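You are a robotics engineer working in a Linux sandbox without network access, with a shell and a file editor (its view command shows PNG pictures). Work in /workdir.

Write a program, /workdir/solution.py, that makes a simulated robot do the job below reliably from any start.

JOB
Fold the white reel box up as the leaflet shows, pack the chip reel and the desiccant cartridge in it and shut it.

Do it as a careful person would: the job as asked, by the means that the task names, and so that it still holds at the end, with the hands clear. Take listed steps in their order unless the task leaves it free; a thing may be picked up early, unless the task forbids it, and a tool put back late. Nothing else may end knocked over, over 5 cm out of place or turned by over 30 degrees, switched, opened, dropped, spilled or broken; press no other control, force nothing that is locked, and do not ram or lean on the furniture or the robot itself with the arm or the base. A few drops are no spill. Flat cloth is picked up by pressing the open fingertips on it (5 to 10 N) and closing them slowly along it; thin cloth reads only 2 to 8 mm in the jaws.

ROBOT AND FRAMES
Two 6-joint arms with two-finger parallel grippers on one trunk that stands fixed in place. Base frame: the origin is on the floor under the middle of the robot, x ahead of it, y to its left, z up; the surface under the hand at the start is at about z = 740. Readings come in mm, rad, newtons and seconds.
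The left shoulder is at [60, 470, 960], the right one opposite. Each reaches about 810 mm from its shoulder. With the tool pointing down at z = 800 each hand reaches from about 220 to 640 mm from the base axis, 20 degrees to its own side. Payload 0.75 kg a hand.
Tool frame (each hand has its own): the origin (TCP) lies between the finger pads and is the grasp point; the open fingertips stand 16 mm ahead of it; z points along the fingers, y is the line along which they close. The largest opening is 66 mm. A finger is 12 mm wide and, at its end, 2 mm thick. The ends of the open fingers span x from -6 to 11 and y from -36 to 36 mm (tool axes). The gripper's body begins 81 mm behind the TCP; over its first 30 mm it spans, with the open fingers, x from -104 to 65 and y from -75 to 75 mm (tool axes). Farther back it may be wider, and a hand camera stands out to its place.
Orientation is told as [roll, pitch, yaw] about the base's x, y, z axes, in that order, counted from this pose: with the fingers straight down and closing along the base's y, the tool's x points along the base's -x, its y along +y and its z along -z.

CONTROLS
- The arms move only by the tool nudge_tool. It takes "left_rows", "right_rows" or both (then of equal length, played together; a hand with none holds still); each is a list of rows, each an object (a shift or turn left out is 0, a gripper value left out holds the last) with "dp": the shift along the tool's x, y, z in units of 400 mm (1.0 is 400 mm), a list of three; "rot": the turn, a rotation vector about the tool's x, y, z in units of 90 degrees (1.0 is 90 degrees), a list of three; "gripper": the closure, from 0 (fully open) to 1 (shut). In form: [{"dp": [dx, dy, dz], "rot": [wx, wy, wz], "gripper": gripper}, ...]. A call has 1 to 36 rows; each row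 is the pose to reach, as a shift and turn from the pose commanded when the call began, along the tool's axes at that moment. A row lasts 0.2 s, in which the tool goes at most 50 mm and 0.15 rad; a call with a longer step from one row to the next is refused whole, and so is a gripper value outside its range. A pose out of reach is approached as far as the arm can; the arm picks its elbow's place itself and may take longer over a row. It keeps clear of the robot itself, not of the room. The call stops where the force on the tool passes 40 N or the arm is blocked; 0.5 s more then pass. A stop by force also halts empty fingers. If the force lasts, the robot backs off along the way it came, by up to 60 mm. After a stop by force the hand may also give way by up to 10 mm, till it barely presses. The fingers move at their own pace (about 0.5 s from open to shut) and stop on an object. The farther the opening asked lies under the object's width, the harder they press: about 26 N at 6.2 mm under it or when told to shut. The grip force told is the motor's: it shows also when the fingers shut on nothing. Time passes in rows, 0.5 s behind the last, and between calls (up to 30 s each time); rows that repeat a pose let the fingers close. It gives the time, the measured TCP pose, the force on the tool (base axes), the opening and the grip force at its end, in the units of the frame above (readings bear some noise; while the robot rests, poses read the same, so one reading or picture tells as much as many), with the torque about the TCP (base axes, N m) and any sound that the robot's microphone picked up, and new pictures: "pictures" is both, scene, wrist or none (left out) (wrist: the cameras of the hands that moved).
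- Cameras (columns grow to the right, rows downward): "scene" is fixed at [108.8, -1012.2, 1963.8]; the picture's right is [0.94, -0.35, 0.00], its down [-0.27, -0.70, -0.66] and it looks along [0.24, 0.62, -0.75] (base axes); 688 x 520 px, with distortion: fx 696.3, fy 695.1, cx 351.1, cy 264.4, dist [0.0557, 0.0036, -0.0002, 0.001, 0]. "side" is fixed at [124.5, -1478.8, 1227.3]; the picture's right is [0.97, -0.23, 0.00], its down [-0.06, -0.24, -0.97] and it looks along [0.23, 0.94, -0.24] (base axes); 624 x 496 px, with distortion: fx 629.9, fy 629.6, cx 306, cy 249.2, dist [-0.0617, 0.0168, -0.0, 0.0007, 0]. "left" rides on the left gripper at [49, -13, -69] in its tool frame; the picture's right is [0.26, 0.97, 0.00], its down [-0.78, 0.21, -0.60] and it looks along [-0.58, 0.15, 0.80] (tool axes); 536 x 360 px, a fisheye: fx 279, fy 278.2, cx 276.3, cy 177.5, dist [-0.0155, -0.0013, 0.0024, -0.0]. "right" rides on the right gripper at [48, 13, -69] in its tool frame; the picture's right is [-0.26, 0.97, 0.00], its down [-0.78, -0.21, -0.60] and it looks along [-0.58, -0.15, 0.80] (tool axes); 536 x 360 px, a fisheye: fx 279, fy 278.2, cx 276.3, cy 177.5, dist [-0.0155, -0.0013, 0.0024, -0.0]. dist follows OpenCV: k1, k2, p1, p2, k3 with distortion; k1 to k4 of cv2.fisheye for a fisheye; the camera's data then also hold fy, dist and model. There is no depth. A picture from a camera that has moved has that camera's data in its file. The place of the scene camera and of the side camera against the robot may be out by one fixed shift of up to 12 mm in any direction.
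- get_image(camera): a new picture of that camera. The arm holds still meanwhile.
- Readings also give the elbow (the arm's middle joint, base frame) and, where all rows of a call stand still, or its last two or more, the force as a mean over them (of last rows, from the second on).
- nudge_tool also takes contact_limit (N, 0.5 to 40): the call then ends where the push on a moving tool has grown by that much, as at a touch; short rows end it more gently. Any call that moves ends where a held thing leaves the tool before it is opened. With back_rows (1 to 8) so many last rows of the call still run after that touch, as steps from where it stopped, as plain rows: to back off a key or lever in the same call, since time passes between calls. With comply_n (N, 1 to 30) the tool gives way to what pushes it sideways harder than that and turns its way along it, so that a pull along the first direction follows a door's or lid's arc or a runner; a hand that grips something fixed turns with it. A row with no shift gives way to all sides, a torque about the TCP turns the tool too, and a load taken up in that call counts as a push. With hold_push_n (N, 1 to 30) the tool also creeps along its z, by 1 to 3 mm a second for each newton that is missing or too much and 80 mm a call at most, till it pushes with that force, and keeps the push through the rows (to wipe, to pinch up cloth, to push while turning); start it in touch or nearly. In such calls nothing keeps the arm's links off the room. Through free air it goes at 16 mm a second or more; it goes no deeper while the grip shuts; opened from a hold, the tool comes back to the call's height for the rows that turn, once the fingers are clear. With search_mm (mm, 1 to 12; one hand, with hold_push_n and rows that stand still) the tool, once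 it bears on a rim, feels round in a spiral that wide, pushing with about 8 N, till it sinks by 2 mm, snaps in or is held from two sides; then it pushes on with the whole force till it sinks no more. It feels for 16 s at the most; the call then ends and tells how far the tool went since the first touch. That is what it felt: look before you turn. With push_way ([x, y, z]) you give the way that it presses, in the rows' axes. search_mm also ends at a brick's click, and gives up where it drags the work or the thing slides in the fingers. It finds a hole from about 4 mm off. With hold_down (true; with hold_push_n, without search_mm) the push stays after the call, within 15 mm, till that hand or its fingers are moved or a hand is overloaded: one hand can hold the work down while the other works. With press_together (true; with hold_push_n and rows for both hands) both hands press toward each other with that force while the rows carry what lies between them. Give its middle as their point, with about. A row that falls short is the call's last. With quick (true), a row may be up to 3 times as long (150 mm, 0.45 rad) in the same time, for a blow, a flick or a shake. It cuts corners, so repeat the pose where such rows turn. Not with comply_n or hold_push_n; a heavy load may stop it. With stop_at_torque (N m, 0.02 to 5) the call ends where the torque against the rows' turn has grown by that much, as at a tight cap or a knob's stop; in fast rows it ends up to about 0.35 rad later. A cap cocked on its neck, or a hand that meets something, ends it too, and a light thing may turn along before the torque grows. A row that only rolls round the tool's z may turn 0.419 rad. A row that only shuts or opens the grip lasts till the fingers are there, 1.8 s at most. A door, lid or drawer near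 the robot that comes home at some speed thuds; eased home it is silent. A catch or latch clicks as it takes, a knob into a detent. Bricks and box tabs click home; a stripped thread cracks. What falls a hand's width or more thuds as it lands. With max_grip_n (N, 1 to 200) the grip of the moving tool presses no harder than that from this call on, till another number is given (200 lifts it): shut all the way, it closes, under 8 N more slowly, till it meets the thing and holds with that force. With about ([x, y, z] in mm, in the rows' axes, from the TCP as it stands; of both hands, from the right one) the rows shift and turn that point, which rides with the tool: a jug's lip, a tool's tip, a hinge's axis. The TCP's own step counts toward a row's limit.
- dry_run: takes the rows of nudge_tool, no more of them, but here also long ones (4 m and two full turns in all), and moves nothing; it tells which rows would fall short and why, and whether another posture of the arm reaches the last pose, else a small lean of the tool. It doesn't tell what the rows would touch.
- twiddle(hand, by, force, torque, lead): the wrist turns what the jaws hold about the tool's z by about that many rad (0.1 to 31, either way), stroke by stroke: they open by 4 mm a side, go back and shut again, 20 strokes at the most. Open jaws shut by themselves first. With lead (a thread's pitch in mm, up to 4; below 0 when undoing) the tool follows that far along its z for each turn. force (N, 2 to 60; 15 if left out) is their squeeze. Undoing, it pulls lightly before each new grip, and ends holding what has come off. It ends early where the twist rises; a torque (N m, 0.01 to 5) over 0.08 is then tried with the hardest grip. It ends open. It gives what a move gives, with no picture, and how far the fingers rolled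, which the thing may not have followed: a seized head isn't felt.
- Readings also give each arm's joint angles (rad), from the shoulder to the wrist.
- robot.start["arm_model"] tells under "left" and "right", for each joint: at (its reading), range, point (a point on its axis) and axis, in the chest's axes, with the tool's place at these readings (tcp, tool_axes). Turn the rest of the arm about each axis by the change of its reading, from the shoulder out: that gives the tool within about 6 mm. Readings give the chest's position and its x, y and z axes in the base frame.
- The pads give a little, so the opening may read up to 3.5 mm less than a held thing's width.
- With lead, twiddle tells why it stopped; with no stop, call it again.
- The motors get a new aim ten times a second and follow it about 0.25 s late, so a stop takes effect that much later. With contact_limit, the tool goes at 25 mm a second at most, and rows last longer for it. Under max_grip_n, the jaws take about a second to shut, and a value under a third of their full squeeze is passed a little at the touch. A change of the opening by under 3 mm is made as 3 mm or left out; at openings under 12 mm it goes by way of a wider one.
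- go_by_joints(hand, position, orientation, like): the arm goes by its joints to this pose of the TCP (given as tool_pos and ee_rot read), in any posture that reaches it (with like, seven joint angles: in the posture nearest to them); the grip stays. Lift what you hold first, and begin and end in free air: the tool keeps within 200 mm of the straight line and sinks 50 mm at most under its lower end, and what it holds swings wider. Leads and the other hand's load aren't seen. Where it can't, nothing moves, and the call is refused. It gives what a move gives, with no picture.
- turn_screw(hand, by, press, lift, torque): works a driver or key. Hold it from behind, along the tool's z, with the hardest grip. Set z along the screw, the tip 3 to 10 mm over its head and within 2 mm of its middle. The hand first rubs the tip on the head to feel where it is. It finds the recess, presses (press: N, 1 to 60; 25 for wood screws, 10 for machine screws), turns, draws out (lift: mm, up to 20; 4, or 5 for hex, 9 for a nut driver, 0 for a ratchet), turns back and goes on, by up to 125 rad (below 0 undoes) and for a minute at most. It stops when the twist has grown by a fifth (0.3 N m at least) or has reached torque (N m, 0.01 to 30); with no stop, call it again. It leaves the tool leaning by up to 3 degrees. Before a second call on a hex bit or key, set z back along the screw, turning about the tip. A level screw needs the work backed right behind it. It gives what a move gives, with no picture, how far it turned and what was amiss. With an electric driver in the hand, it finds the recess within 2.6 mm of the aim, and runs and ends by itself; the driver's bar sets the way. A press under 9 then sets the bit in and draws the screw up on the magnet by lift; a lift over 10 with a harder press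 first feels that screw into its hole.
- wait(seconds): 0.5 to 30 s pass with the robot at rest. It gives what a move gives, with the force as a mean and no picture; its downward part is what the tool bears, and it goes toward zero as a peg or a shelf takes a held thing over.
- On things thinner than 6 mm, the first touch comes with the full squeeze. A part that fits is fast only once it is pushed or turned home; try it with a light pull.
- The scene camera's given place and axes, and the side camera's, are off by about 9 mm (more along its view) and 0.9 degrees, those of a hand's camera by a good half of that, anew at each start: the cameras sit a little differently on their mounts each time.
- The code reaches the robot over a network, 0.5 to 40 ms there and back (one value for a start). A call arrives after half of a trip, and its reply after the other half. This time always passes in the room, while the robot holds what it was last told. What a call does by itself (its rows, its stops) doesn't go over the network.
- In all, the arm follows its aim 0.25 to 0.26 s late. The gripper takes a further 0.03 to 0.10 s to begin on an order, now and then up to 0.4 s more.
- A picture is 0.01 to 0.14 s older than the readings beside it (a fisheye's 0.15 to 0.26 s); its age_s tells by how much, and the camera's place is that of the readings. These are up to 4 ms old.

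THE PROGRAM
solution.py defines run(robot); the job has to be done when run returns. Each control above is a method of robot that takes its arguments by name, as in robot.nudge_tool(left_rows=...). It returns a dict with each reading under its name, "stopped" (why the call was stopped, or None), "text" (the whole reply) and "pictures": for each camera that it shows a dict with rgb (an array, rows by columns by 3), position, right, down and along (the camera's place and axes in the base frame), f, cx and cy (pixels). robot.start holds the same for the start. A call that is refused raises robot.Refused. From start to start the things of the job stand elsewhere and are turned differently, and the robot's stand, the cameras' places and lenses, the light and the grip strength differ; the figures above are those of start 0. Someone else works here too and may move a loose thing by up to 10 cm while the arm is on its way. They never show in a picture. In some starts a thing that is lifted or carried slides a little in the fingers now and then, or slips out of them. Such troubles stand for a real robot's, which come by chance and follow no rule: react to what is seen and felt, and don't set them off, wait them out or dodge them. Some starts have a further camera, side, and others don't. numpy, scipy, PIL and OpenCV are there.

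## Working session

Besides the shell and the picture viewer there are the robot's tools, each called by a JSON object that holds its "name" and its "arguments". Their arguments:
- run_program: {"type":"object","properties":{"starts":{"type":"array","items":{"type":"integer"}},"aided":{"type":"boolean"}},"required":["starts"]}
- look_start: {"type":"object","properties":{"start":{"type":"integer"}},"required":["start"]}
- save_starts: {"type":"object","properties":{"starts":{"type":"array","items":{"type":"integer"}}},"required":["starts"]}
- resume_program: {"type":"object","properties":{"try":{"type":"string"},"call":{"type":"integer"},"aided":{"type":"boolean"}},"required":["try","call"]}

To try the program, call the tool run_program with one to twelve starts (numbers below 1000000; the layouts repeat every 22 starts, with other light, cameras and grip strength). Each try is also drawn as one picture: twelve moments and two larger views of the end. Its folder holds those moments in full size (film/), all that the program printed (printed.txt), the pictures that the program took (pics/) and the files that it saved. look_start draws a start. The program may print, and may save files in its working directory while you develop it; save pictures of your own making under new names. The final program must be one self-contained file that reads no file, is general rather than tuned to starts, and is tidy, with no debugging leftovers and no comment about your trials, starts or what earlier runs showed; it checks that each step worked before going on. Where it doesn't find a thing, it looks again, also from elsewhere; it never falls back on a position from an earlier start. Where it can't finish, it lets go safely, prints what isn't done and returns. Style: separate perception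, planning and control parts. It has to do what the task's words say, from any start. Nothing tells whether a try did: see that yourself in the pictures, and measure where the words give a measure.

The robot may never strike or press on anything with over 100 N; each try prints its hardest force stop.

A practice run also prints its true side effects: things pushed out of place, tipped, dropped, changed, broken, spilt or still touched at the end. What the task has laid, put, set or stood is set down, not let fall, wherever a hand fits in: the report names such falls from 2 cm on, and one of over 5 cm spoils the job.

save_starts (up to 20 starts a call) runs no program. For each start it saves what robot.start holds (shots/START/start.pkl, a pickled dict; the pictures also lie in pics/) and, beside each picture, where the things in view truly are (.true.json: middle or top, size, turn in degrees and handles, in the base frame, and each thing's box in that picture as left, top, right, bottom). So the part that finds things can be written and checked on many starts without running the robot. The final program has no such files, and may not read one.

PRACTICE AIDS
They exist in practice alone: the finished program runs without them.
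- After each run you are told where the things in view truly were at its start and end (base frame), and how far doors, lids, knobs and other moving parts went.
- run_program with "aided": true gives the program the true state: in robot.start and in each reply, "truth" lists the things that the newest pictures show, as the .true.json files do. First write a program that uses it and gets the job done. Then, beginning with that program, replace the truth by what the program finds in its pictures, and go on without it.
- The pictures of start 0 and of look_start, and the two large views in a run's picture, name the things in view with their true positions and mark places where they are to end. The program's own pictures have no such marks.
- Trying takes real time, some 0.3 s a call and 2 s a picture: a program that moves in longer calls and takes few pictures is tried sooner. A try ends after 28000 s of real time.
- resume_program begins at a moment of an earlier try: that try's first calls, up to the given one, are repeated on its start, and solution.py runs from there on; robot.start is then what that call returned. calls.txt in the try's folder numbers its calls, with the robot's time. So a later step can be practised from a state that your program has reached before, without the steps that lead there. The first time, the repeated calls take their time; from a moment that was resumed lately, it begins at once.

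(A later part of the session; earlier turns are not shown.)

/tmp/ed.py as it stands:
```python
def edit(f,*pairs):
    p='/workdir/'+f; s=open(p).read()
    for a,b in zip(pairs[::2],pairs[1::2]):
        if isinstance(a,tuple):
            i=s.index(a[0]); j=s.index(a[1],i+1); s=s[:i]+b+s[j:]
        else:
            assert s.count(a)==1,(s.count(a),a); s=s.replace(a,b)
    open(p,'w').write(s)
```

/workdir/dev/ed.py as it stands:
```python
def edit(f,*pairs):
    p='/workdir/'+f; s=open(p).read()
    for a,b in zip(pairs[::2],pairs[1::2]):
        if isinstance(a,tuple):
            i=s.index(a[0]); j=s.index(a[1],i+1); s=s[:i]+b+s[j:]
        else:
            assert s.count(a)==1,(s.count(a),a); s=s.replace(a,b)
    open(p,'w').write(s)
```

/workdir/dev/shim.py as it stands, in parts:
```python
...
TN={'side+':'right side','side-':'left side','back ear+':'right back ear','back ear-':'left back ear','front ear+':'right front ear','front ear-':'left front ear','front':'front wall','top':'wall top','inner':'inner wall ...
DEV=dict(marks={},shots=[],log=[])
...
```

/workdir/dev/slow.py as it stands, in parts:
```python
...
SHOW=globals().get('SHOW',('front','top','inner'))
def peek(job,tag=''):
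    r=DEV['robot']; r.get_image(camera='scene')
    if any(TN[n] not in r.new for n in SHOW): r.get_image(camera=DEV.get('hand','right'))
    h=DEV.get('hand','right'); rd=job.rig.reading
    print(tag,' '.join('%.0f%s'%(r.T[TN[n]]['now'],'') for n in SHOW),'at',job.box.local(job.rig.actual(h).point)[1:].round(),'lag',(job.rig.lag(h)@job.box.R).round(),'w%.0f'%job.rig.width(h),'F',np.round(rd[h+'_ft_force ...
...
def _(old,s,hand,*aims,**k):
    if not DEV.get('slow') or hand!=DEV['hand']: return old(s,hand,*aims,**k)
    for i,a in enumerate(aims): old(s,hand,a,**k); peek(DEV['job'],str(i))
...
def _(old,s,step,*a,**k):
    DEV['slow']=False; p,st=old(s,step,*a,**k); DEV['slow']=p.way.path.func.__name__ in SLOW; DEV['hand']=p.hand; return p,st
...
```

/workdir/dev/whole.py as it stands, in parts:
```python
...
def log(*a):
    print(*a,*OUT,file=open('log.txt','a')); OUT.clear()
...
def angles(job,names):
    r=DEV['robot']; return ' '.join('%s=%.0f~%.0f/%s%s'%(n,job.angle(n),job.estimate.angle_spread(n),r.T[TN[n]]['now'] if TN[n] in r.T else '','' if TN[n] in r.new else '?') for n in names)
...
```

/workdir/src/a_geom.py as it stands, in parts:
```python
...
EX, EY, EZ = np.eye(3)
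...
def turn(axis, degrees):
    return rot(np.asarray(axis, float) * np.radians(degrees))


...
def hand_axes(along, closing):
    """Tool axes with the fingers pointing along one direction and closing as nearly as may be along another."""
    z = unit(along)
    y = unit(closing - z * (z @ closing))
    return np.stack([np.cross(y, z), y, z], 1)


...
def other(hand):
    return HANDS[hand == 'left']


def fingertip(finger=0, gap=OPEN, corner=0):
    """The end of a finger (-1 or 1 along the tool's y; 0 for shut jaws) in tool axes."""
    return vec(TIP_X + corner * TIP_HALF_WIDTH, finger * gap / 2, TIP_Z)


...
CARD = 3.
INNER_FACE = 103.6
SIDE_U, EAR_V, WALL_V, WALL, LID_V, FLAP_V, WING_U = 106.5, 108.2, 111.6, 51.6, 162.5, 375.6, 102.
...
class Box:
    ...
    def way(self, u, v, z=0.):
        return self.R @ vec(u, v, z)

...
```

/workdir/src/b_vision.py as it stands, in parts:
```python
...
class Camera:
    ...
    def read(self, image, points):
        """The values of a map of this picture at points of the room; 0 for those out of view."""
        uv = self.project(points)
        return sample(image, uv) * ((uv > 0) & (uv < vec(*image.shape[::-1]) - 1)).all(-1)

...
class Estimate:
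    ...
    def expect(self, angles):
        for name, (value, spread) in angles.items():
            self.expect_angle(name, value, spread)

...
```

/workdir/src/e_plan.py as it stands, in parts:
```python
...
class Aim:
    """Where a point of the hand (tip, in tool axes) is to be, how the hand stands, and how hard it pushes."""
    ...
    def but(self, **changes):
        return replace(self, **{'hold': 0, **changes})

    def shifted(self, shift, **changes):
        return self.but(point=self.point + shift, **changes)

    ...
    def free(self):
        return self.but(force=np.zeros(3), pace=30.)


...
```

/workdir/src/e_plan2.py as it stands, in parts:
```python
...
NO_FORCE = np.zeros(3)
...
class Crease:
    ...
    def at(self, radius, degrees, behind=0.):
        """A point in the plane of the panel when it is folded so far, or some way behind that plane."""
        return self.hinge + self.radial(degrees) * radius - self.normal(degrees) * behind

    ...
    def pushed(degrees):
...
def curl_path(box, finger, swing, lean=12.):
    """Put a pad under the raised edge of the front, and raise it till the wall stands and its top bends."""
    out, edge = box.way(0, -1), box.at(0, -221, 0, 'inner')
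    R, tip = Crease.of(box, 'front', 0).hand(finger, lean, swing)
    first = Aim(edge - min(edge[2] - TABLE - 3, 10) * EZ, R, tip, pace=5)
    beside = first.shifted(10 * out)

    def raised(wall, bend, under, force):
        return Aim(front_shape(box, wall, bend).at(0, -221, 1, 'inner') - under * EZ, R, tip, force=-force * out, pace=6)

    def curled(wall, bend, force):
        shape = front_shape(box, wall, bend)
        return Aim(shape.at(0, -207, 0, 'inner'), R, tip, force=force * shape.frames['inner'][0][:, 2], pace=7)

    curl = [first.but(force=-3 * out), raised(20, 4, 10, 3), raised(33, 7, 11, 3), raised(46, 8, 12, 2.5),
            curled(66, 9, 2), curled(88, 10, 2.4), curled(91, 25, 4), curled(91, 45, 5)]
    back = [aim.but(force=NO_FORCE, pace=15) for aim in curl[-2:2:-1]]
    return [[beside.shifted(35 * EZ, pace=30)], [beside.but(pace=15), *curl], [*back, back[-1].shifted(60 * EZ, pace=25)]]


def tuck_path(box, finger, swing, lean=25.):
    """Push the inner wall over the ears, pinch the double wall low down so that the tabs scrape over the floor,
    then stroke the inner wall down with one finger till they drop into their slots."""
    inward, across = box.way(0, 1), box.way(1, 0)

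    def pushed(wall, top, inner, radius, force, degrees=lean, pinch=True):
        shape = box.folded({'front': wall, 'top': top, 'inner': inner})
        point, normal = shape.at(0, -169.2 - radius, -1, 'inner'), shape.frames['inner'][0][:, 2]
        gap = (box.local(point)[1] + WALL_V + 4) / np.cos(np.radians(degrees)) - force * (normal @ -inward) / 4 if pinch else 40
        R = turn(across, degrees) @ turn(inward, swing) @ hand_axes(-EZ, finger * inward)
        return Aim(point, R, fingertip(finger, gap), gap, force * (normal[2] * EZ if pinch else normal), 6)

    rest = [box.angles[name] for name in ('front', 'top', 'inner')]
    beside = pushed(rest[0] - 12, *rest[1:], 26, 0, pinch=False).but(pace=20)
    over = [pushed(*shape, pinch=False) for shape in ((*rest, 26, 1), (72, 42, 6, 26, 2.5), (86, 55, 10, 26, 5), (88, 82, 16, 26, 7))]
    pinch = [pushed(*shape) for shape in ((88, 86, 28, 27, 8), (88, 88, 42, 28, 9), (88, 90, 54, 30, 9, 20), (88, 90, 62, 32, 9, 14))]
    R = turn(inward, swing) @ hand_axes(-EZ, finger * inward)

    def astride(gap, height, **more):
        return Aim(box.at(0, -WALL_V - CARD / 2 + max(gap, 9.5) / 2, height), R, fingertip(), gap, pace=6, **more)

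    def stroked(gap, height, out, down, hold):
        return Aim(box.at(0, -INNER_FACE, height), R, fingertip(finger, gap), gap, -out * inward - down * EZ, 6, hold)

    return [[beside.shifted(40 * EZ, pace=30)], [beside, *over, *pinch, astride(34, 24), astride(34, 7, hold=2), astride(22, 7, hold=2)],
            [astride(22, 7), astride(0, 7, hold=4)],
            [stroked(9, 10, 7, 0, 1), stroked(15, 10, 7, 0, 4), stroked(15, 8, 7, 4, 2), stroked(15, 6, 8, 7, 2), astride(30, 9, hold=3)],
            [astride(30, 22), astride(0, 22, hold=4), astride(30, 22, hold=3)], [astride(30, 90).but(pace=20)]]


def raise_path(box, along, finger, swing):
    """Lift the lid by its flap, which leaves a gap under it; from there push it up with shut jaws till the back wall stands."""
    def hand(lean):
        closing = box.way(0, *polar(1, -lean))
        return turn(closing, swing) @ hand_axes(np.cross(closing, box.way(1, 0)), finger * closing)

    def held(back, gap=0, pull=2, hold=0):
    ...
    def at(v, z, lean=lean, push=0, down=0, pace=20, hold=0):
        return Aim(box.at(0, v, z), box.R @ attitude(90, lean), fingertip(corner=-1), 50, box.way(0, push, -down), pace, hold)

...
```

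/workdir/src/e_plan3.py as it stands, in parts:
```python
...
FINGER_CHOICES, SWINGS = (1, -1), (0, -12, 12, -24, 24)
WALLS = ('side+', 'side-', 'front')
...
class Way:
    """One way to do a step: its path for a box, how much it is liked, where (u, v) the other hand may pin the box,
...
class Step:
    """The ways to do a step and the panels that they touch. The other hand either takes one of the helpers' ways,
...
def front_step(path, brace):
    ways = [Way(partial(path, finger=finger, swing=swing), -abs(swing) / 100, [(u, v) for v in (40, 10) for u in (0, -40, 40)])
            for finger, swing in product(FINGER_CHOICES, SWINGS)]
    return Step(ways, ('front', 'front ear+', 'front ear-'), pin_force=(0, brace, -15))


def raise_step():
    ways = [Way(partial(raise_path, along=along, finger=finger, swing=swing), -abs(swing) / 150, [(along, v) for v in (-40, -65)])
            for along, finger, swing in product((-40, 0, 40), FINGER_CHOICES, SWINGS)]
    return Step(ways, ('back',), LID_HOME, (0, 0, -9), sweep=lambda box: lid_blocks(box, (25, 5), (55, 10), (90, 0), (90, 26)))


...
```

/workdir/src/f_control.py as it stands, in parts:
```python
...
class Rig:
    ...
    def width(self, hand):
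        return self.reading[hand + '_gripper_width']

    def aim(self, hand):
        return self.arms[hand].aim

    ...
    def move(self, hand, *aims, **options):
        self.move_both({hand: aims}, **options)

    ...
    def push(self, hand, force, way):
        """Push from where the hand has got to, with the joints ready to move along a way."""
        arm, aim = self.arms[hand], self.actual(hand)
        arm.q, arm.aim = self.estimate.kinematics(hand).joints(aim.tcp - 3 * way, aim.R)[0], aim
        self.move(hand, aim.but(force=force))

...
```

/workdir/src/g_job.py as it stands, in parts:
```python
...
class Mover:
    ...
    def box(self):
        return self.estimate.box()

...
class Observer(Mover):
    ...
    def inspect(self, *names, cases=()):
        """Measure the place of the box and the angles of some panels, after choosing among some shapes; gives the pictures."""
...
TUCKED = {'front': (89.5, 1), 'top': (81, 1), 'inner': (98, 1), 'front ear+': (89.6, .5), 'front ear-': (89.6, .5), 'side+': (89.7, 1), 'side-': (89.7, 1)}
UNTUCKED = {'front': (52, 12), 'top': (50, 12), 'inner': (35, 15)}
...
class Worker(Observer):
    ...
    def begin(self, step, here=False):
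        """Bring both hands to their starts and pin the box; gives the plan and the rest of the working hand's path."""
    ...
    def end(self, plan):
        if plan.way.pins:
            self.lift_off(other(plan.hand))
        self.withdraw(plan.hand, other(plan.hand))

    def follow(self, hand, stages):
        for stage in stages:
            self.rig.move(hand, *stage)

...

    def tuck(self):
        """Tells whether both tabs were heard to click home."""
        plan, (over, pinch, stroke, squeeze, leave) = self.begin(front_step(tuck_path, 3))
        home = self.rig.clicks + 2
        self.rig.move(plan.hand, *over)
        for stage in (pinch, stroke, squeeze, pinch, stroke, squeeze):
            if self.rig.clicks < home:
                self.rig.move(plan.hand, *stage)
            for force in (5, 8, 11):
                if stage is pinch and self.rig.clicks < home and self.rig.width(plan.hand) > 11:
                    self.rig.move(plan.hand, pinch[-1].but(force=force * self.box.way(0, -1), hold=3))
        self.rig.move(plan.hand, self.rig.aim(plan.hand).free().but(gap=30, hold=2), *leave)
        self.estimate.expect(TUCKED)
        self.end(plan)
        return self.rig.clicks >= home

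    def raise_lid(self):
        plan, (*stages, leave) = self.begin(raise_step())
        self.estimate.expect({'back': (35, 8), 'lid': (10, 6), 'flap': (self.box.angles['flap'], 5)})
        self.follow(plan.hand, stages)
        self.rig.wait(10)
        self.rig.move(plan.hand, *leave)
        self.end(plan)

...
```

```bash
cd /workdir && cat runs/086*/peek.txt | sed 's/\. / /g; s/\.\]/]/g; s/  */ /g'
```

```text
0 48 23 21 at [-164 59] lag [ 0 -1 1] w40 F [2 1 3] [-6 2 20] c0
1 49 23 21 at [-151 69] lag [ 1 -1 1] w40 F [-1 -0 -6] [-6 4 19] c0
2 78 25 22 at [-114 77] lag [ 1 -0 2] w40 F [-8 -7 3] [-7 3 21] c0
3 90 38 30 at [-91 68] lag [1 2 4] w40 F [-9 -8 5] [-6 2 20] c0
4 91 47 54 at [-85 54] lag [-1 4 -0] w40 F [-8 -7 14] [-6 2 20] c0
5 91 48 74 at [-83 43] lag [-1 2 3] w41 F [-4 -4 10] [-5 2 20] c0
6 90 48 87 at [-84 37] lag [-1 1 1] w33 F [ 3 1 11] [-6 2 20] c0
7 89 45 105 at [-88 26] lag [1 2 5] w30 F [-3 -3 4] [-2 -1 21] c0
8 89 45 110 at [-90 23] lag [1 1 3] w25 F [-7 -7 5] [-3 -2 19] c0
9 89 42 102 at [-98 23] lag [1 1 1] w34 F [-10 -9 3] [-4 -2 20] c0
10 88 36 106 at [-96 5] lag [-1 0 2] w35 F [-1 -2 3] [-1 -1 19] c0
11 90 31 124 at [-100 5] lag [-1 -2 2] w25 F [ 13 14 -13] [-2 1 20] c0
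0 90 31 124 at [-100 4] lag [-1 -2 3] w25 F [ 16 17 -13] [-3 1 21] c0
1 90 30 126 at [-102 4] lag [ 2 -6 3] w25 F [ 16 20 -14] [-3 -1 20] c0
0 90 30 126 at [-106 5] lag [ 3 -3 2] w24 F [ 14 21 -13] [-2 -4 18] c0
0 90 30 126 at [-110 6] lag [5 2 1] w24 F [ 10 18 -11] [-2 -4 18] c0
0 90 29 127 at [-114 6] lag [6 5 1] w24 F [ 12 21 -10] [-2 -6 18] c0
0 90 29 127 at [-109 6] lag [6 5 4] w24 F [ 4 13 -12] [-2 -3 19] c0
1 90 28 128 at [-106 6] lag [6 3 4] w24 F [ 15 22 -13] [-2 -4 18] c0
2 90 28 128 at [-106 4] lag [6 2 4] w24 F [ 2 11 2] [-2 -4 16] c0
3 90 28 128 at [-106 4] lag [6 3 2] w24 F [ 1 9 10] [-2 -5 17] c0
4 89 31 116 at [-107 5] lag [0 9 4] w31 F [-13 -16 5] [-2 -2 20] c0
0 89 30 117 at [-107 11] lag [-1 9 11] w31 F [ -1 -2 -14] [ 3 -6 22] c0
1 90 28 127 at [-111 5] lag [ 2 3 17] w25 F [ 21 22 -21] [ 2 -6 19] c0
2 89 21 122 at [-107 13] lag [2 9 9] w33 F [-12 -12 -4] [-0 -3 20] c0
0 90 27 128 at [-109 5] lag [1 7 2] w25 F [-1 -2 6] [-0 -4 18] c0
1 90 27 129 at [-110 5] lag [1 1 2] w24 F [10 11 -8] [-1 -3 20] c0
0 90 27 129 at [-110 4] lag [1 2 3] w24 F [ 5 11 -11] [-1 -4 20] c0
0 90 27 129 at [-110 5] lag [1 2 2] w24 F [ 11 18 -12] [-1 -4 20] c0
0 90 27 129 at [-112 6] lag [3 4 1] w24 F [ 11 21 -10] [-2 -4 20] c0
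0 90 26 130 at [-108 6] lag [3 5 4] w24 F [ 14 21 -13] [-1 -3 20] c0
1 90 26 130 at [-107 5] lag [4 3 5] w24 F [ 15 22 -13] [-1 -4 18] c0
2 90 26 130 at [-107 5] lag [4 3 3] w24 F [ 6 13 4] [-1 -4 18] c0
3 90 26 130 at [-107 5] lag [4 3 1] w24 F [ 3 11 9] [-1 -4 18] c0
4 89 30 117 at [-108 5] lag [-1 10 4] w31 F [-11 -15 8] [-1 -4 19] c0
0 89 30 117 at [-108 6] lag [-1 10 16] w31 F [ 4 2 -16] [-2 -1 23] c0
1 90 29 126 at [-112 5] lag [ 1 3 17] w25 F [ 20 22 -22] [-2 -2 20] c0
2 89 20 122 at [-108 12] lag [ 1 10 10] w34 F [-13 -13 -4] [-1 -3 19] c0
0 89 19 122 at [-108 12] lag [ 1 10 10] w34 F [-13 -14 -3] [-1 -1 20] c0
```

```bash
cd /workdir && for d in runs/084_* runs/085_*; do echo $d $(grep -o '=> side[+-]=[0-9~]*/[0-9.]*' $d/log.txt | awk -F'[=/]' '{a[$2]=$4} END{for(k in a) printf "%s %s ",k,a[k]}') $(grep -o '=> front ear[+-]=[0-9~]*/[0-9.]*' $d/log.txt | awk -F'[=/]' '{a[$2]=$4} END{for(k in a) printf "%s %s ",k,a[k]}') $(grep -A1 ' curl ' $d/log.txt | grep -o 'front=.*inner=[0-9~/.-]*' | head -1); done; sed -n '/^CARD/,/^HINGES/p' src/a_geom.py
```

```text
runs/084_start0 > side+ 85.2 > side- 89.5 > front ear+ 82.1 > front ear- 79.7 front=47~1/48.3 top=38~4/17.9 inner=4~4/24.4
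runs/084_start17 > side+ 95.5 > side- 84.8 > front ear+ 83.3 > front ear- 83.5 front=55~1/48.2 top=47~4/29.2 inner=8~4/14.2
runs/084_start3 > side+ 86.8 > side- 86.0 > front ear+ 82.2 > front ear- 83.4 front=49~1/48.3 top=36~4/25.4 inner=2~4/17.5
runs/084_start8 > side+ 94.5 > side- 86.2 > front ear+ 80.3 > front ear- 81.7 front=47~1/48.3 top=40~4/28.4 inner=3~4/13.4
runs/085_start0 > side+ 89.9 > side- 92.6 > front ear+ 82.7 > front ear- 79.8 front=44~1/47.9 top=27~6/36.5 inner=18~5/1.5
runs/085_start1 > side+ 94.8 > side- 82.9 > front ear+ 84.0 > front ear- 83.2 front=51~1/48.2 top=21~5/23.1 inner=18~6/21.3
runs/085_start12 > side+ 89.8 > side- 87.5 > front ear+ 84.7 > front ear- 81.6 front=52~1/48.2 top=39~6/29.8 inner=28~5/11.3
runs/085_start13
runs/085_start18
runs/085_start2 > side+ 87.6 > side- 87.6 > front ear+ 84.5 > front ear- 79.5 front=51~1/48.1 top=39~6/28.8 inner=28~5/12.0
runs/085_start21 > side+ 91.7 > side- 87.6 > front ear+ 83.9 > front ear- 82.4 front=46~1/48.0 top=29~5/37.4 inner=14~5/1.5
runs/085_start4 > side+ 88.4 > side- 85.9 > front ear+ 85.6 > front ear- 81.4 front=48~1/48.4 top=26~6/26.5 inner=18~5/15.6
CARD = 3.
INNER_FACE = 103.6
SIDE_U, EAR_V, WALL_V, WALL, LID_V, FLAP_V, WING_U = 106.5, 108.2, 111.6, 51.6, 162.5, 375.6, 102.


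def _mirror(outline):
    return [(-u, v) for u, v in outline][::-1]


def _symmetric(half):
    return half + _mirror(half)


_SIDE = [(SIDE_U, -EAR_V), (158.1, -EAR_V), (158.1, EAR_V), (SIDE_U, EAR_V)]
_BACK_EAR = [(109.5, EAR_V), (156.3, EAR_V), (156.3, 147.5), (146.3, 166.5), (109.5, 166.5)]
_FRONT_EAR = [(109.5, -169.5), (146.3, -169.5), (156.3, -150.5), (156.3, -EAR_V), (109.5, -EAR_V)]
_WING = [(WING_U, 167), (113, 171.5), (124, 181.5), (136, 197), (145.5, 215), (145.5, 352), (WING_U, 369)]
_INNER = [(43, -221), (45, -224), (73, -224), (75, -221), (102, -221), (104, -169.2)]

# name: parent, a point on the crease, direction away from the crease, outline; all on the flat blank
PANELS = {
    'base': (None, None, None, _symmetric([(SIDE_U, -WALL_V), (SIDE_U, WALL_V)])),
    'side+': ('base', (SIDE_U, 0), (1, 0), _SIDE),
    'side-': ('base', (-SIDE_U, 0), (-1, 0), _mirror(_SIDE)),
    'back ear+': ('side+', (0, EAR_V), (0, 1), _BACK_EAR),
    'back ear-': ('side-', (0, EAR_V), (0, 1), _mirror(_BACK_EAR)),
    'front ear+': ('side+', (0, -EAR_V), (0, -1), _FRONT_EAR),
    'front ear-': ('side-', (0, -EAR_V), (0, -1), _mirror(_FRONT_EAR)),
    'front': ('base', (0, -WALL_V), (0, -1), _symmetric([(108, -162.7), (108, -WALL_V)])),
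    'top': ('front', (0, -162.7), (0, -1), _symmetric([(104.3, -169.2), (104.3, -162.7)])),
    'inner': ('top', (0, -169.2), (0, -1), _symmetric(_INNER)),
    'back': ('base', (0, WALL_V), (0, 1), _symmetric([(108, WALL_V), (108, LID_V)])),
    'lid': ('back', (0, LID_V), (0, 1), _symmetric([(WING_U, LID_V), (WING_U, FLAP_V)])),
    'wing+': ('lid', (WING_U, 0), (1, 0), _WING),
    'wing-': ('lid', (-WING_U, 0), (-1, 0), _mirror(_WING)),
    'flap': ('lid', (0, FLAP_V), (0, 1), _symmetric([(99, FLAP_V), (86, 418.5)])),
}
NAMES = list(PANELS)
HINGES = NAMES[1:]
```

```bash
cd /workdir && python3 - <<'E'
exec(open('/workdir/dev/ed.py').read())
edit('src/e_plan2.py',("    rest = [box.angles[name] for name in ('front', 'top', 'inner')]","    R = turn(inward, swing) @ hand_axes(-EZ, finger * inward)\n\n    def astride"),
"""    beside = pushed(36, 20, 10, 24, 0, pinch=False).but(pace=20)
    over = [pushed(*shape, pinch=False) for shape in ((50, 28, 12, 24, 1), (72, 34, 12, 20, 2.5), (88, 45, 16, 14, 8), (89, 68, 20, 12, 12), (89, 92, 22, 13, 14))]
    pinch = [pushed(*shape) for shape in ((88, 92, 30, 20, 11), (88, 90, 42, 27, 9), (88, 90, 54, 30, 9, 20), (88, 90, 62, 32, 9, 14))]
""")
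E
python3 - <<'E'
import pickle
for r in ('085_start1','085_start12','085_start4','085_start2'):
    S,L=pickle.load(open(f'/workdir/runs/{r}/rec.pkl','rb')); last=None; o=[]
    for s in S:
        if 130<s['n']<460:
            v=tuple(round(s['T'][k]['now']) if k in s['new'] else '-' for k in('right side','left side'))
            if v!=last and v!=('-','-'): o.append('%d:%s/%s'%(s['n'],*v))
            last=v
    print(r,*o)
E
dev/mk "free whole slow t1" 085_start1 378
```

```text
085_start1 143:95/1 152:95/0 161:91/8 170:90/8 191:90/83 226:92/83 255:92/81 278:84/81 323:84/83 341:84/82 366:92/82 382:92/83
085_start12 142:90/1 151:90/0 160:90/7 182:90/88 205:82/88 228:82/83 251:84/83 284:84/88 329:84/84 354:90/84 370:90/88 395:88/85 420:88/88 450:90/90 455:-/90
085_start4 142:9/1 166:88/1 175:88/0 184:88/9 215:88/86 261:82/86 287:82/84 330:82/83 343:82/86 388:83/83 413:89/83 429:89/86 448:90/89 453:-/89
085_start2 133:8/0 148:88/0 166:88/9 197:87/88 223:84/88 246:84/83 298:84/88 343:84/84 368:88/84 384:88/88 399:86/86 424:88/86 440:88/88
call 378
```

{"name": "resume_program", "arguments": {"try": "085_start1", "call": 378, "aided": true}}

```text
start 1: the program ran to its end; ended at 972 s after 55 calls; force stops 1, the hardest at 40 N; side effects: ship box is still touched; ship box front is still touched; ship box inner is still touched; picture: runs/087_start1/film.png
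truly, at the start (base frame, mm): white reel box middle [397.0, -148.0, 741.0], turned 12.0 degrees; chip reel middle [391.0, -429.0, 835.0], turned 30.0 degrees; white reel box inside top [396.0, -146.0, 743.0], turned 12.0 degrees; desiccant cartridge middle [569.0, 283.0, 748.0], turned -124.0 degrees; white reel box back wall middle [368.0, -14.0, 741.0], turned to -0.0 degrees (shut 90.0, open 0.0); white reel box lid middle [341.0, 115.0, 741.0], turned to 0.0 degrees (shut 90.0, open 0.0); white reel box left back ear middle [239.0, -42.0, 741.0], turned to 0.0 degrees (shut 90.0, open 0.0); white reel box left lid wing middle [220.0, 93.0, 741.0], turned to 0.0 degrees (shut 90.0, open 0.0); white reel box right back ear middle [497.0, 13.0, 741.0], turned to 0.0 degrees (shut 90.0, open 0.0); reel holder middle [390.0, -430.0, 761.0], turned -60.0 degrees; white reel box right lid wing middle [460.0, 144.0, 741.0], turned to 0.0 degrees (shut 90.0, open 0.0); white reel box inner wall middle [437.0, -338.0, 741.0], turned to 0.0 degrees (shut 90.0, open 0.0); white reel box wall top middle [431.0, -311.0, 741.0], turned to -0.0 degrees (shut 90.0, open 0.0); white reel box front wall middle [425.0, -282.0, 741.0], turned to -0.0 degrees (shut 90.0, open 0.0); white reel box left side middle [267.0, -176.0, 741.0], turned to 0.0 degrees (shut 90.0, open 0.0); white reel box left front ear middle [296.0, -310.0, 741.0], turned to 0.0 degrees (shut 90.0, open 0.0)
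truly, at the end (base frame, mm): white reel box middle [413.0, -6.0, 741.0], turned -13.0 degrees; chip reel middle [391.0, -429.0, 835.0], turned 30.0 degrees; white reel box inside top [413.0, -4.0, 743.0], turned -13.0 degrees; desiccant cartridge middle [577.0, 550.0, 748.0], turned 1.0 degrees; white reel box inner wall middle [389.0, -108.0, 768.0], turned to 99.8 degrees (shut 90.0, open 0.0); white reel box front wall middle [388.0, -114.0, 767.0], turned to 90.2 degrees (shut 90.0, open 0.0); white reel box wall top middle [388.0, -111.0, 793.0], turned to 80.7 degrees (shut 90.0, open 0.0); white reel box right front ear middle [463.0, -128.0, 766.0], turned to 89.7 degrees (shut 90.0, open 0.0); white reel box left front ear middle [313.0, -94.0, 768.0], turned to 89.8 degrees (shut 90.0, open 0.0); white reel box back wall middle [444.0, 128.0, 742.0], turned to 0.0 degrees (shut 90.0, open 0.0); white reel box right back ear middle [514.0, 86.0, 766.0], turned to 81.8 degrees (shut 90.0, open 0.0); white reel box left back ear middle [361.0, 123.0, 768.0], turned to 79.9 degrees (shut 90.0, open 0.0); white reel box right side middle [516.0, -29.0, 767.0], turned to 91.4 degrees (shut 90.0, open 0.0); white reel box left side middle [309.0, 19.0, 767.0], turned to 88.9 degrees (shut 90.0, open 0.0); white reel box lid middle [473.0, 257.0, 742.0], turned to -0.0 degrees (shut 90.0, open 0.0); white reel box right lid wing middle [593.0, 233.0, 742.0], turned to 1.2 degrees (shut 90.0, open 0.0)
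truly, parts that move: white reel box back wall turns from 90 (shut) to 0 (open) degrees: -0 at the start, -0 to 0.2 on the way, 0 at the end; white reel box lid turns from 90 (shut) to 0 (open) degrees: 0 at the start, -0.2 to 0 on the way, -0 at the end; white reel box left back ear turns from 90 (shut) to 0 (open) degrees: 0 at the start, 0 to 80.2 on the way, 79.9 at the end; white reel box left lid wing turns from 90 (shut) to 0 (open) degrees: 0 at the start, 0 to 1.3 on the way, 1.3 at the end; white reel box right back ear turns from 90 (shut) to 0 (open) degrees: 0 at the start, 0 to 82.1 on the way, 81.8 at the end; white reel box right lid wing turns from 90 (shut) to 0 (open) degrees: 0 at the start, 0 to 1.2 on the way, 1.2 at the end; white reel box inner wall turns from 90 (shut) to 0 (open) degrees: 0 at the start, 0 to 109.5 on the way, 99.8 at the end; white reel box wall top turns from 90 (shut) to 0 (open) degrees: -0 at the start, -0 to 97.2 on the way, 80.7 at the end
move_both:1879 < move:1865 < <lambda>:2569 < tuck:2287 < <lambda>:2569 < trial:2654 <run_path>.Stopped: stopped in row 2 (left hand): the force on the tool passed its limit at 40 N (the readings are from after the stop); the commanded pose is now the measured one
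```

```bash
cd /workdir && cat > dev/pk <<'E'
#!/bin/bash
cat $(ls -d /workdir/runs/* | tail -1)/peek.txt | sed 's/\. / /g; s/\.\]/]/g; s/  */ /g; s/\[ /[/g' | head -${1:-30}
E
chmod +x dev/pk; dev/pk 24
```

```text
0 48 23 21 at [-168 57] lag [-1 -0 1] w40 F [3 0 4] [-7 5 21] c0
1 53 23 21 at [-149 69] lag [1 0 2] w40 F [-5 -3 -3] [-7 4 20] c0
2 78 24 21 at [-118 72] lag [2 -0 3] w40 F [-8 -6 2] [-7 5 20] c0
3 90 41 31 at [-97 64] lag [2 -1 2] w40 F [-8 -6 8] [-6 3 20] c0
4 91 51 44 at [-95 57] lag [1 1 1] w41 F [-7 -6 17] [-6 2 20] c0
5 88 88 57 at [-99 41] lag [1 6 9] w41 F [-3 2 11] [-6 4 21] c0
6 88 95 49 at [-94 35] lag [3 6 10] w29 F [-5 -4 7] [-6 3 20] c0
7 88 93 46 at [-87 31] lag [3 3 6] w33 F [-5 -4 6] [-5 2 20] c0
8 88 96 53 at [-90 25] lag [2 3 5] w28 F [-7 -6 5] [-4 0 18] c0
9 89 97 59 at [-92 22] lag [2 3 4] w24 F [-7 -6 4] [-3 -1 20] c0
10 89 95 48 at [-99 23] lag [1 3 1] w34 F [-11 -11 3] [-3 -1 19] c0
11 90 97 53 at [-98 10] lag [-2 2 -3] w34 F [-8 -10 9] [-3 0 20] c0
12 89 89 73 at [-103 9] lag [-3 1 -2] w23 F [11 10 -5] [-3 0 18] c0
0 89 89 73 at [-103 9] lag [-3 1 -2] w23 F [10 9 -4] [-3 -0 19] c0
1 90 71 110 at [-110 10] lag [-3 2 -3] w8 F [4 4 -3] [-2 1 18] c0
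0 90 72 108 at [-111 11] lag [-0 8 -1] w11 F [6 10 -7] [-2 -1 19] c0
1 90 75 106 at [-110 10] lag [-0 7 -0] w16 F [12 14 -5] [-2 -1 19] c0
2 90 79 101 at [-111 6] lag [1 7 2] w16 F [1 6 7] [-2 -1 19] c0
3 90 80 100 at [-110 5] lag [1 7 1] w16 F [6 10 10] [-1 -2 19] c0
4 90 80 99 at [-104 6] lag [-0 5 3] w31 F [-11 -13 4] [-2 1 20] c0
0 90 80 99 at [-104 17] lag [-1 6 5] w31 F [-2 -3 -9] [-4 1 21] c0
```

```bash
cd /workdir && grep -c click runs/087_start1/texts.txt; for s in 0 2 4 12 21; do python3 - <<E
import re
t=open('runs/085_start$s/texts.txt').read(); B=re.split(r'\n(?=#\d+ )',t)
L=open('runs/085_start$s/log.txt').read(); n=int(re.findall(r'#(\d+) t\d+ tuck',L)[-1]); m=int(re.search(r'#(\d+)',L[L.rindex(' tuck'):])[1])
print($s,n,m,[b.split('\n')[0].split()[-1] for b in B[n:m] if 'right_rows' in b.split('\n')[0]][-10:])
E
done
python3 - <<'E'
exec(open('/workdir/dev/ed.py').read())
edit('src/e_plan2.py',"    beside = pushed(36, 20, 10, 24, 0, pinch=False).but(pace=20)\n","",
"    pinch = [pushed(*shape) for","    beside = over[0].shifted(-35 * inward, force=NO_FORCE, pace=20)\n    pinch = [pushed(*shape) for",
"curled(91, 45, 5)","curled(91, 38, 5)",
"""            [astride(30, 22), astride(0, 22, hold=4), astride(30, 22, hold=3)], [astride(30, 90).but(pace=20)]]
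""","""            [astride(30, 90).but(pace=20)]]


def seat_path(box, finger, lean):
    \"\"\"Press on the top of the double wall with both fingertips, to drive its tabs home.\"\"\"
    R = turn(box.way(1, 0), lean) @ hand_axes(-EZ, finger * box.way(1, 0))
    top = Aim(box.at(0, -INNER_FACE - 3, WALL + CARD), R, fingertip(), pace=4)
    return [[top.shifted(40 * EZ, pace=30)], [top.shifted(6 * EZ, pace=15), top.but(force=-14 * EZ, hold=3)], [top, top.shifted(40 * EZ, pace=20)]]
""")
edit('src/e_plan3.py',"def raise_step():","""def seat_step():
    return Step([Way(partial(seat_path, finger=finger, lean=lean), -abs(lean) / 30) for finger, lean in product(FINGER_CHOICES, (0, -6, 6))], WALLS)


def raise_step():""")
edit('src/g_job.py',("    def tuck(self):","    def raise_lid"),'''    def tuck(self):
        plan, (over, pinch, stroke, leave) = self.begin(front_step(tuck_path, 3))
        hand, helper, home = plan.hand, other(plan.hand), self.rig.clicks + 2
        self.outcomes = TUCKED, UNTUCKED
        self.rig.move(hand, *over)
        self.rig.push(helper, -8 * EZ, -EZ)
        self.rig.move(hand, *pinch)
        for force in (5, 8, 11):
            if self.rig.clicks < home and self.rig.width(hand) > 11:
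                self.rig.move(hand, pinch[-1].but(force=force * self.box.way(0, -1), hold=3))
        if self.rig.clicks < home:
            self.rig.move(hand, *stroke)
        self.rig.move(hand, self.rig.aim(hand).free().but(gap=30, hold=2), *leave)
        self.end(plan)

    def seat_tabs(self):
        plan, stages = self.begin(seat_step())
        self.outcomes = TUCKED, UNTUCKED
        self.follow(plan.hand, stages)
        self.end(plan)

''')
E
cat > dev/t1.py <<'E'
SLOW=('seat_path',)
def trial(robot,job):
    DEV['job']=job; job.estimate.expect({n:(robot.T[TN[n]]['now'],2) for n in SHOW}); job.tuck(); peek(job); job.estimate.expect(TUCKED); job.inspect('front'); job.seat_tabs()
E
dev/mk "free whole slow t1" 085_start1 378
```

```text
1
0 388 409 ['13}', '2}', '36}', '3}', '7}', '20}', '8}', '14}', '20}', '20}']
2 622 644 ['12}', '2}', '36}', '3}', '7}', '20}', '14}', '7}', '14}']
4 425 449 ['3}', '7}', '20}', '14}', '9}', '20}', '8}', '13}', '20}', '20}']
12 416 451 ['36}', '3}', '1}', '7}', '20}', '14}', '7}', '14}', '20}', '20}']
21 360 390 ['14}', '2}', '36}', '3}', '7}', '20}', '8}', '14}', '20}', '20}']
call 378
```

{"name": "resume_program", "arguments": {"try": "085_start1", "call": 378, "aided": true}}

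```text
start 1: the program ran to its end; ended at 1001 s after 39 calls; force stops 0; side effects: none; picture: runs/088_start1/film.png
truly, at the start (base frame, mm): white reel box middle [397.0, -148.0, 741.0], turned 12.0 degrees; chip reel middle [391.0, -429.0, 835.0], turned 30.0 degrees; white reel box inside top [396.0, -146.0, 743.0], turned 12.0 degrees; desiccant cartridge middle [569.0, 283.0, 748.0], turned -124.0 degrees; white reel box back wall middle [368.0, -14.0, 741.0], turned to -0.0 degrees (shut 90.0, open 0.0); white reel box lid middle [341.0, 115.0, 741.0], turned to 0.0 degrees (shut 90.0, open 0.0); white reel box left back ear middle [239.0, -42.0, 741.0], turned to 0.0 degrees (shut 90.0, open 0.0); white reel box left lid wing middle [220.0, 93.0, 741.0], turned to 0.0 degrees (shut 90.0, open 0.0); white reel box right back ear middle [497.0, 13.0, 741.0], turned to 0.0 degrees (shut 90.0, open 0.0); reel holder middle [390.0, -430.0, 761.0], turned -60.0 degrees; white reel box right lid wing middle [460.0, 144.0, 741.0], turned to 0.0 degrees (shut 90.0, open 0.0); white reel box inner wall middle [437.0, -338.0, 741.0], turned to 0.0 degrees (shut 90.0, open 0.0); white reel box wall top middle [431.0, -311.0, 741.0], turned to -0.0 degrees (shut 90.0, open 0.0); white reel box front wall middle [425.0, -282.0, 741.0], turned to -0.0 degrees (shut 90.0, open 0.0); white reel box left side middle [267.0, -176.0, 741.0], turned to 0.0 degrees (shut 90.0, open 0.0); white reel box left front ear middle [296.0, -310.0, 741.0], turned to 0.0 degrees (shut 90.0, open 0.0)
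truly, at the end (base frame, mm): white reel box middle [408.0, -12.0, 742.0], turned -14.0 degrees; chip reel middle [391.0, -429.0, 835.0], turned 30.0 degrees; white reel box inside top [408.0, -10.0, 743.0], turned -14.0 degrees; desiccant cartridge middle [577.0, 550.0, 748.0], turned 1.0 degrees; reel holder middle [390.0, -430.0, 761.0], turned -60.0 degrees; white reel box left lid wing middle [356.0, 283.0, 742.0], turned to 1.2 degrees (shut 90.0, open 0.0); white reel box lid flap middle [505.0, 373.0, 742.0], turned to 0.1 degrees (shut 90.0, open 0.0); white reel box lid middle [474.0, 250.0, 741.0], turned to 0.0 degrees (shut 90.0, open 0.0); white reel box wall top middle [382.0, -117.0, 793.0], turned to 88.0 degrees (shut 90.0, open 0.0); white reel box right front ear middle [456.0, -135.0, 766.0], turned to 89.6 degrees (shut 90.0, open 0.0); white reel box front wall middle [381.0, -120.0, 767.0], turned to 89.4 degrees (shut 90.0, open 0.0); white reel box inner wall middle [383.0, -113.0, 768.0], turned to 91.2 degrees (shut 90.0, open 0.0); white reel box left back ear middle [359.0, 117.0, 767.0], turned to 80.1 degrees (shut 90.0, open 0.0); white reel box right lid wing middle [593.0, 223.0, 742.0], turned to 1.2 degrees (shut 90.0, open 0.0); white reel box left front ear middle [306.0, -98.0, 767.0], turned to 89.6 degrees (shut 90.0, open 0.0); white reel box back wall middle [441.0, 122.0, 742.0], turned to -0.0 degrees (shut 90.0, open 0.0)
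truly, parts that move: white reel box back wall turns from 90 (shut) to 0 (open) degrees: -0 at the start, -0 to -0 on the way, -0 at the end; white reel box lid turns from 90 (shut) to 0 (open) degrees: 0 at the start, 0 to 0 on the way, 0 at the end; white reel box left back ear turns from 90 (shut) to 0 (open) degrees: 0 at the start, 0 to 80.2 on the way, 80.1 at the end; white reel box left lid wing turns from 90 (shut) to 0 (open) degrees: 0 at the start, 0 to 1.3 on the way, 1.2 at the end; white reel box right back ear turns from 90 (shut) to 0 (open) degrees: 0 at the start, 0 to 82.1 on the way, 82 at the end; white reel box right lid wing turns from 90 (shut) to 0 (open) degrees: 0 at the start, 0 to 1.2 on the way, 1.2 at the end; white reel box inner wall turns from 90 (shut) to 0 (open) degrees: 0 at the start, 0 to 109.9 on the way, 91.2 at the end; white reel box wall top turns from 90 (shut) to 0 (open) degrees: -0 at the start, -0 to 96.1 on the way, 88 at the end
<lambda>:2585 < seat_tabs:2310 < trial:2670 <run_path>.Done
```

```bash
cd /workdir && dev/pk 24; python3 dev/lg.py '088*'
```

```text
 90 79 100 at [-355 319] lag [-3 0 1] w66 F [9 1 3] [9 -0 2] c0
0 90 79 100 at [-106 61] lag [1 -1 -0] w66 F [2 2 5] [8 -1 3] c0
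1 90 88 91 at [-106 55] lag [2 -0 0] w66 F [2 2 20] [9 -1 3] c2
0 90 88 91 at [-106 55] lag [2 -0 -0] w66 F [-5 -5 7] [9 -0 3] c2
1 89 88 91 at [-106 94] lag [0 -1 1] w66 F [-0 0 -6] [10 0 2] c2
end 89 88 91 at [-350 318] lag [-1 2 2] w66 F [9 1 3] [9 -2 3] c2
===== 088_start1
gauge [-1.5 -1.5 -0.4]
#378 tuck  {0.74 r f1s12} <h> => front=88/89
```

```bash
cd /workdir && python3 - <<'E'
import re
t=open('runs/085_start1/texts.txt').read(); B=re.split(r'\n(?=#\d+ )',t)
for b in B[470:]:
    if 'nudge' in b[:20] or 'go_by' in b[:20]: print(b.split('\n')[0], *[x[0]+x[x.index(':'):] for x in re.findall(r'(?:left|right)_(?:tool_pos|joint angles): \[[^\]]*\]',b)])
print(B[-1][-330:])
E
tail -8 runs/085_start1/calls.txt | cut -c1-400
```

```text
#472 nudge_tool {'left_rows': 24} l: [387.2, 379.8, 1067.5] l: [0.094, -0.154, 0.0, 1.752, 0.302, 1.438, -1.299] r: [393.9, -371.2, 1076.8] r: [0.061, -0.164, 0.0, 1.761, 0.407, 1.4, -1.34]
#473 nudge_tool {'right_rows': 21} l: [386.1, 379.8, 1067.4] l: [0.094, -0.155, 0.0, 1.756, 0.302, 1.438, -1.306] r: [462.8, -55.6, 796.0] r: [0.831, 0.96, 0.0, 0.909, -0.094, 1.218, 1.323]
#474 nudge_tool {'left_rows': 20} l: [310.0, -35.8, 840.9] l: [1.21, 0.773, 0.0, 1.147, -0.311, 1.1, -0.642] r: [463.2, -55.8, 795.7] r: [0.829, 0.96, 0.0, 0.911, -0.094, 1.216, 1.323]
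#477 nudge_tool {'right_rows': 4} l: [310.0, -36.0, 840.3] l: [1.208, 0.773, 0.0, 1.147, -0.311, 1.1, -0.642] r: [463.1, -58.8, 759.7] r: [0.826, 1.023, 0.0, 0.911, -0.096, 1.168, 1.325]
#478 nudge_tool {'right_rows': 3} l: [310.0, -35.9, 840.3] l: [1.208, 0.773, 0.0, 1.147, -0.311, 1.1, -0.642] r: [462.6, -59.0, 759.6] r: [0.824, 1.023, 0.0, 0.915, -0.087, 1.168, 1.328]
#481 nudge_tool {'left_rows': 9} l: [326.6, -42.5, 804.7] l: [1.183, 0.876, 0.0, 1.073, -0.307, 1.066, -0.677] r: [462.4, -58.9, 759.6] r: [0.824, 1.023, 0.0, 0.915, -0.087, 1.168, 1.332]
#482 nudge_tool {'left_rows': 2} l: [326.5, -43.4, 804.4] l: [1.183, 0.88, 0.0, 1.066, -0.305, 1.07, -0.672] r: [462.4, -58.9, 759.6] r: [0.824, 1.023, 0.0, 0.915, -0.087, 1.168, 1.332]
#483 nudge_tool {'left_rows': 2} l: [326.5, -43.4, 804.3] l: [1.183, 0.88, 0.0, 1.066, -0.305, 1.07, -0.672] r: [462.4, -58.9, 759.6] r: [0.824, 1.023, 0.0, 0.915, -0.086, 1.168, 1.332]
#484 nudge_tool {'left_rows': 2} l: [326.4, -44.2, 802.9] l: [1.182, 0.88, 0.0, 1.072, -0.3, 1.058, -0.672] r: [462.4, -58.9, 759.6] r: [0.824, 1.023, 0.0, 0.915, -0.086, 1.168, 1.332]
#485 nudge_tool {'left_rows': 6} l: [326.5, -44.1, 802.9] l: [1.182, 0.88, 0.0, 1.073, -0.3, 1.058, -0.668] r: [462.4, -58.9, 759.6] r: [0.824, 1.023, 0.0, 0.915, -0.086, 1.168, 1.333]
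#486 nudge_tool {'left_rows': 10} l: [326.5, -44.1, 802.9] l: [1.182, 0.88, 0.0, 1.073, -0.3, 1.058, -0.668] r: [462.4, -58.9, 759.6] r: [0.824, 1.023, 0.0, 0.915, -0.086, 1.168, 1.333]
#487 nudge_tool {'right_rows': 10} l: [337.6, -39.6, 803.2] l: [1.162, 0.88, 0.0, 1.073, -0.305, 1.052, -0.665] r: [448.8, -57.5, 800.5] r: [0.841, 0.965, 0.0, 0.885, -0.077, 1.306, 1.318]
#488 nudge_tool {'left_rows': 23} l: [341.4, -41.1, 867.6] l: [1.159, 0.789, 0.0, 1.025, -0.297, 1.162, -0.695] r: [448.8, -57.5, 800.6] r: [0.841, 0.965, 0.0, 0.883, -0.077, 1.306, 1.318]
13, -0.19, 0.04]
right_gripper_width: 64.8
right_gripper_force: 0.0
right_joint angles: [0.841, 0.965, 0.0, 0.883, -0.077, 1.306, 1.318]
right_elbow: [247.1, -261.2, 1081.9]
left joints allow a turn about the tool's z of: [2.269, 0.0]
chest position: [0.1, 0.2, 960.1]
chest axes: [[1.0, 0.0, 0.0], [0.0, 1.0, 0.0], [0.0, 0.0, 1.

481 1180.9 s nudge_tool
482 1181.8 s nudge_tool
483 1182.7 s nudge_tool
484 1183.7 s nudge_tool
485 1184.4 s nudge_tool
486 1185.1 s nudge_tool
487 1187.6 s nudge_tool
488 1188.9 s nudge_tool
```

```bash
cd /workdir && cat > dev/t2.py <<'E'
def trial(robot,job):
    t=robot.start['text']; print(t[t.index('chest axes')+60:][:700])
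E
dev/mk "free whole t2" 085_start1 472; grep -n "def joint_margin" -A8 src/a_geom.py; grep -n "^LOWEST\|^HIGHEST" src/a_geom.py; python3 - <<'E'
import pickle
d=pickle.load(open('/workdir/shots/0/start.pkl','rb'))
for h in ('left','right'):
    m=d['arm_model'][h]; print([(j['at'],j['range']) for j in (m['joints'] if isinstance(m,dict) and 'joints' in m else [])] or m.keys())
E
```

```text
call 472
143:def joint_margin(q):
144-    return np.minimum(q - LOWEST, HIGHEST - q).min(-1)
145-
146-
147-def inverse(hand, p, R):
148-    """Joint angles for poses of the TCP, and their margin to the limits (negative: out of reach)."""
149-    x, y, z = np.moveaxis(p - WRIST * R[..., 2] - SHOULDER[hand], -1, 0)
150-    cosine = (x * x + y * y + z * z - UPPER_ARM ** 2 - FOREARM ** 2) / (2 * UPPER_ARM * FOREARM)
151-    waist, bend = np.arctan2(y, x), np.arccos(np.clip(cosine, -1, 1))
94:LOWEST, HIGHEST = vec(-3, -1.5, .42, -3.04, .2, -3.04), vec(3, 1.21, 2.9, 3.04, 2.18, 3.04)
dict_keys(['at', 'range', 'point', 'axis', 'slides', 'tcp', 'tool_axes'])
dict_keys(['at', 'range', 'point', 'axis', 'slides', 'tcp', 'tool_axes'])
```

{"name": "resume_program", "arguments": {"try": "085_start1", "call": 485}}

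```text
start 1: the program ran to its end; ended at 1184 s after 0 calls; force stops 2, the hardest at 40 N; side effects: ship box is still touched; ship box left side is still touched; picture: runs/089_start1/film.png
truly, at the start (base frame, mm): white reel box middle [397.0, -148.0, 741.0], turned 12.0 degrees; chip reel middle [391.0, -429.0, 835.0], turned 30.0 degrees; white reel box inside top [396.0, -146.0, 743.0], turned 12.0 degrees; desiccant cartridge middle [569.0, 283.0, 748.0], turned -124.0 degrees; white reel box back wall middle [368.0, -14.0, 741.0], turned to -0.0 degrees (shut 90.0, open 0.0); white reel box lid middle [341.0, 115.0, 741.0], turned to 0.0 degrees (shut 90.0, open 0.0); white reel box left back ear middle [239.0, -42.0, 741.0], turned to 0.0 degrees (shut 90.0, open 0.0); white reel box left lid wing middle [220.0, 93.0, 741.0], turned to 0.0 degrees (shut 90.0, open 0.0); white reel box right back ear middle [497.0, 13.0, 741.0], turned to 0.0 degrees (shut 90.0, open 0.0); reel holder middle [390.0, -430.0, 761.0], turned -60.0 degrees; white reel box right lid wing middle [460.0, 144.0, 741.0], turned to 0.0 degrees (shut 90.0, open 0.0); white reel box inner wall middle [437.0, -338.0, 741.0], turned to 0.0 degrees (shut 90.0, open 0.0); white reel box wall top middle [431.0, -311.0, 741.0], turned to -0.0 degrees (shut 90.0, open 0.0); white reel box front wall middle [425.0, -282.0, 741.0], turned to -0.0 degrees (shut 90.0, open 0.0); white reel box left side middle [267.0, -176.0, 741.0], turned to 0.0 degrees (shut 90.0, open 0.0); white reel box left front ear middle [296.0, -310.0, 741.0], turned to 0.0 degrees (shut 90.0, open 0.0)
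truly, at the end (base frame, mm): white reel box middle [414.0, -6.0, 741.0], turned -13.0 degrees; chip reel middle [391.0, -429.0, 835.0], turned 30.0 degrees; white reel box inside top [414.0, -4.0, 743.0], turned -13.0 degrees; desiccant cartridge middle [577.0, 550.0, 748.0], turned 1.0 degrees; white reel box right side middle [517.0, -29.0, 767.0], turned to 91.7 degrees (shut 90.0, open 0.0); white reel box left front ear middle [315.0, -96.0, 766.0], turned to 88.4 degrees (shut 90.0, open 0.0); white reel box right front ear middle [464.0, -129.0, 766.0], turned to 88.3 degrees (shut 90.0, open 0.0); white reel box left side middle [311.0, 17.0, 767.0], turned to 92.0 degrees (shut 90.0, open 0.0); white reel box front wall middle [385.0, -133.0, 759.0], turned to 44.0 degrees (shut 90.0, open 0.0); white reel box inner wall middle [385.0, -132.0, 797.0], turned to 71.9 degrees (shut 90.0, open 0.0); white reel box wall top middle [381.0, -152.0, 780.0], turned to 31.3 degrees (shut 90.0, open 0.0); white reel box right back ear middle [514.0, 86.0, 766.0], turned to 81.9 degrees (shut 90.0, open 0.0); white reel box left back ear middle [363.0, 121.0, 766.0], turned to 79.9 degrees (shut 90.0, open 0.0); white reel box back wall middle [444.0, 128.0, 742.0], turned to 0.0 degrees (shut 90.0, open 0.0); box leaflet middle [751.0, -162.0, 873.0], turned -76.0 degrees; white reel box lid middle [473.0, 257.0, 742.0], turned to -0.0 degrees (shut 90.0, open 0.0)
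truly, parts that move: white reel box back wall turns from 90 (shut) to 0 (open) degrees: -0 at the start, -0 to 0.2 on the way, 0 at the end; white reel box lid turns from 90 (shut) to 0 (open) degrees: 0 at the start, -0.3 to 0 on the way, -0 at the end; white reel box left back ear turns from 90 (shut) to 0 (open) degrees: 0 at the start, 0 to 80.2 on the way, 79.9 at the end; white reel box left lid wing turns from 90 (shut) to 0 (open) degrees: 0 at the start, 0 to 1.3 on the way, 1.2 at the end; white reel box right back ear turns from 90 (shut) to 0 (open) degrees: 0 at the start, 0 to 82.1 on the way, 81.9 at the end; white reel box right lid wing turns from 90 (shut) to 0 (open) degrees: 0 at the start, 0 to 1.2 on the way, 1.2 at the end; white reel box inner wall turns from 90 (shut) to 0 (open) degrees: 0 at the start, 0 to 121.6 on the way, 71.9 at the end; white reel box wall top turns from 90 (shut) to 0 (open) degrees: -0 at the start, -0 to 58 on the way, 31.3 at the end
04, 0.0001, 1.0]]
stops so far: 2, the hardest at 40 N
```

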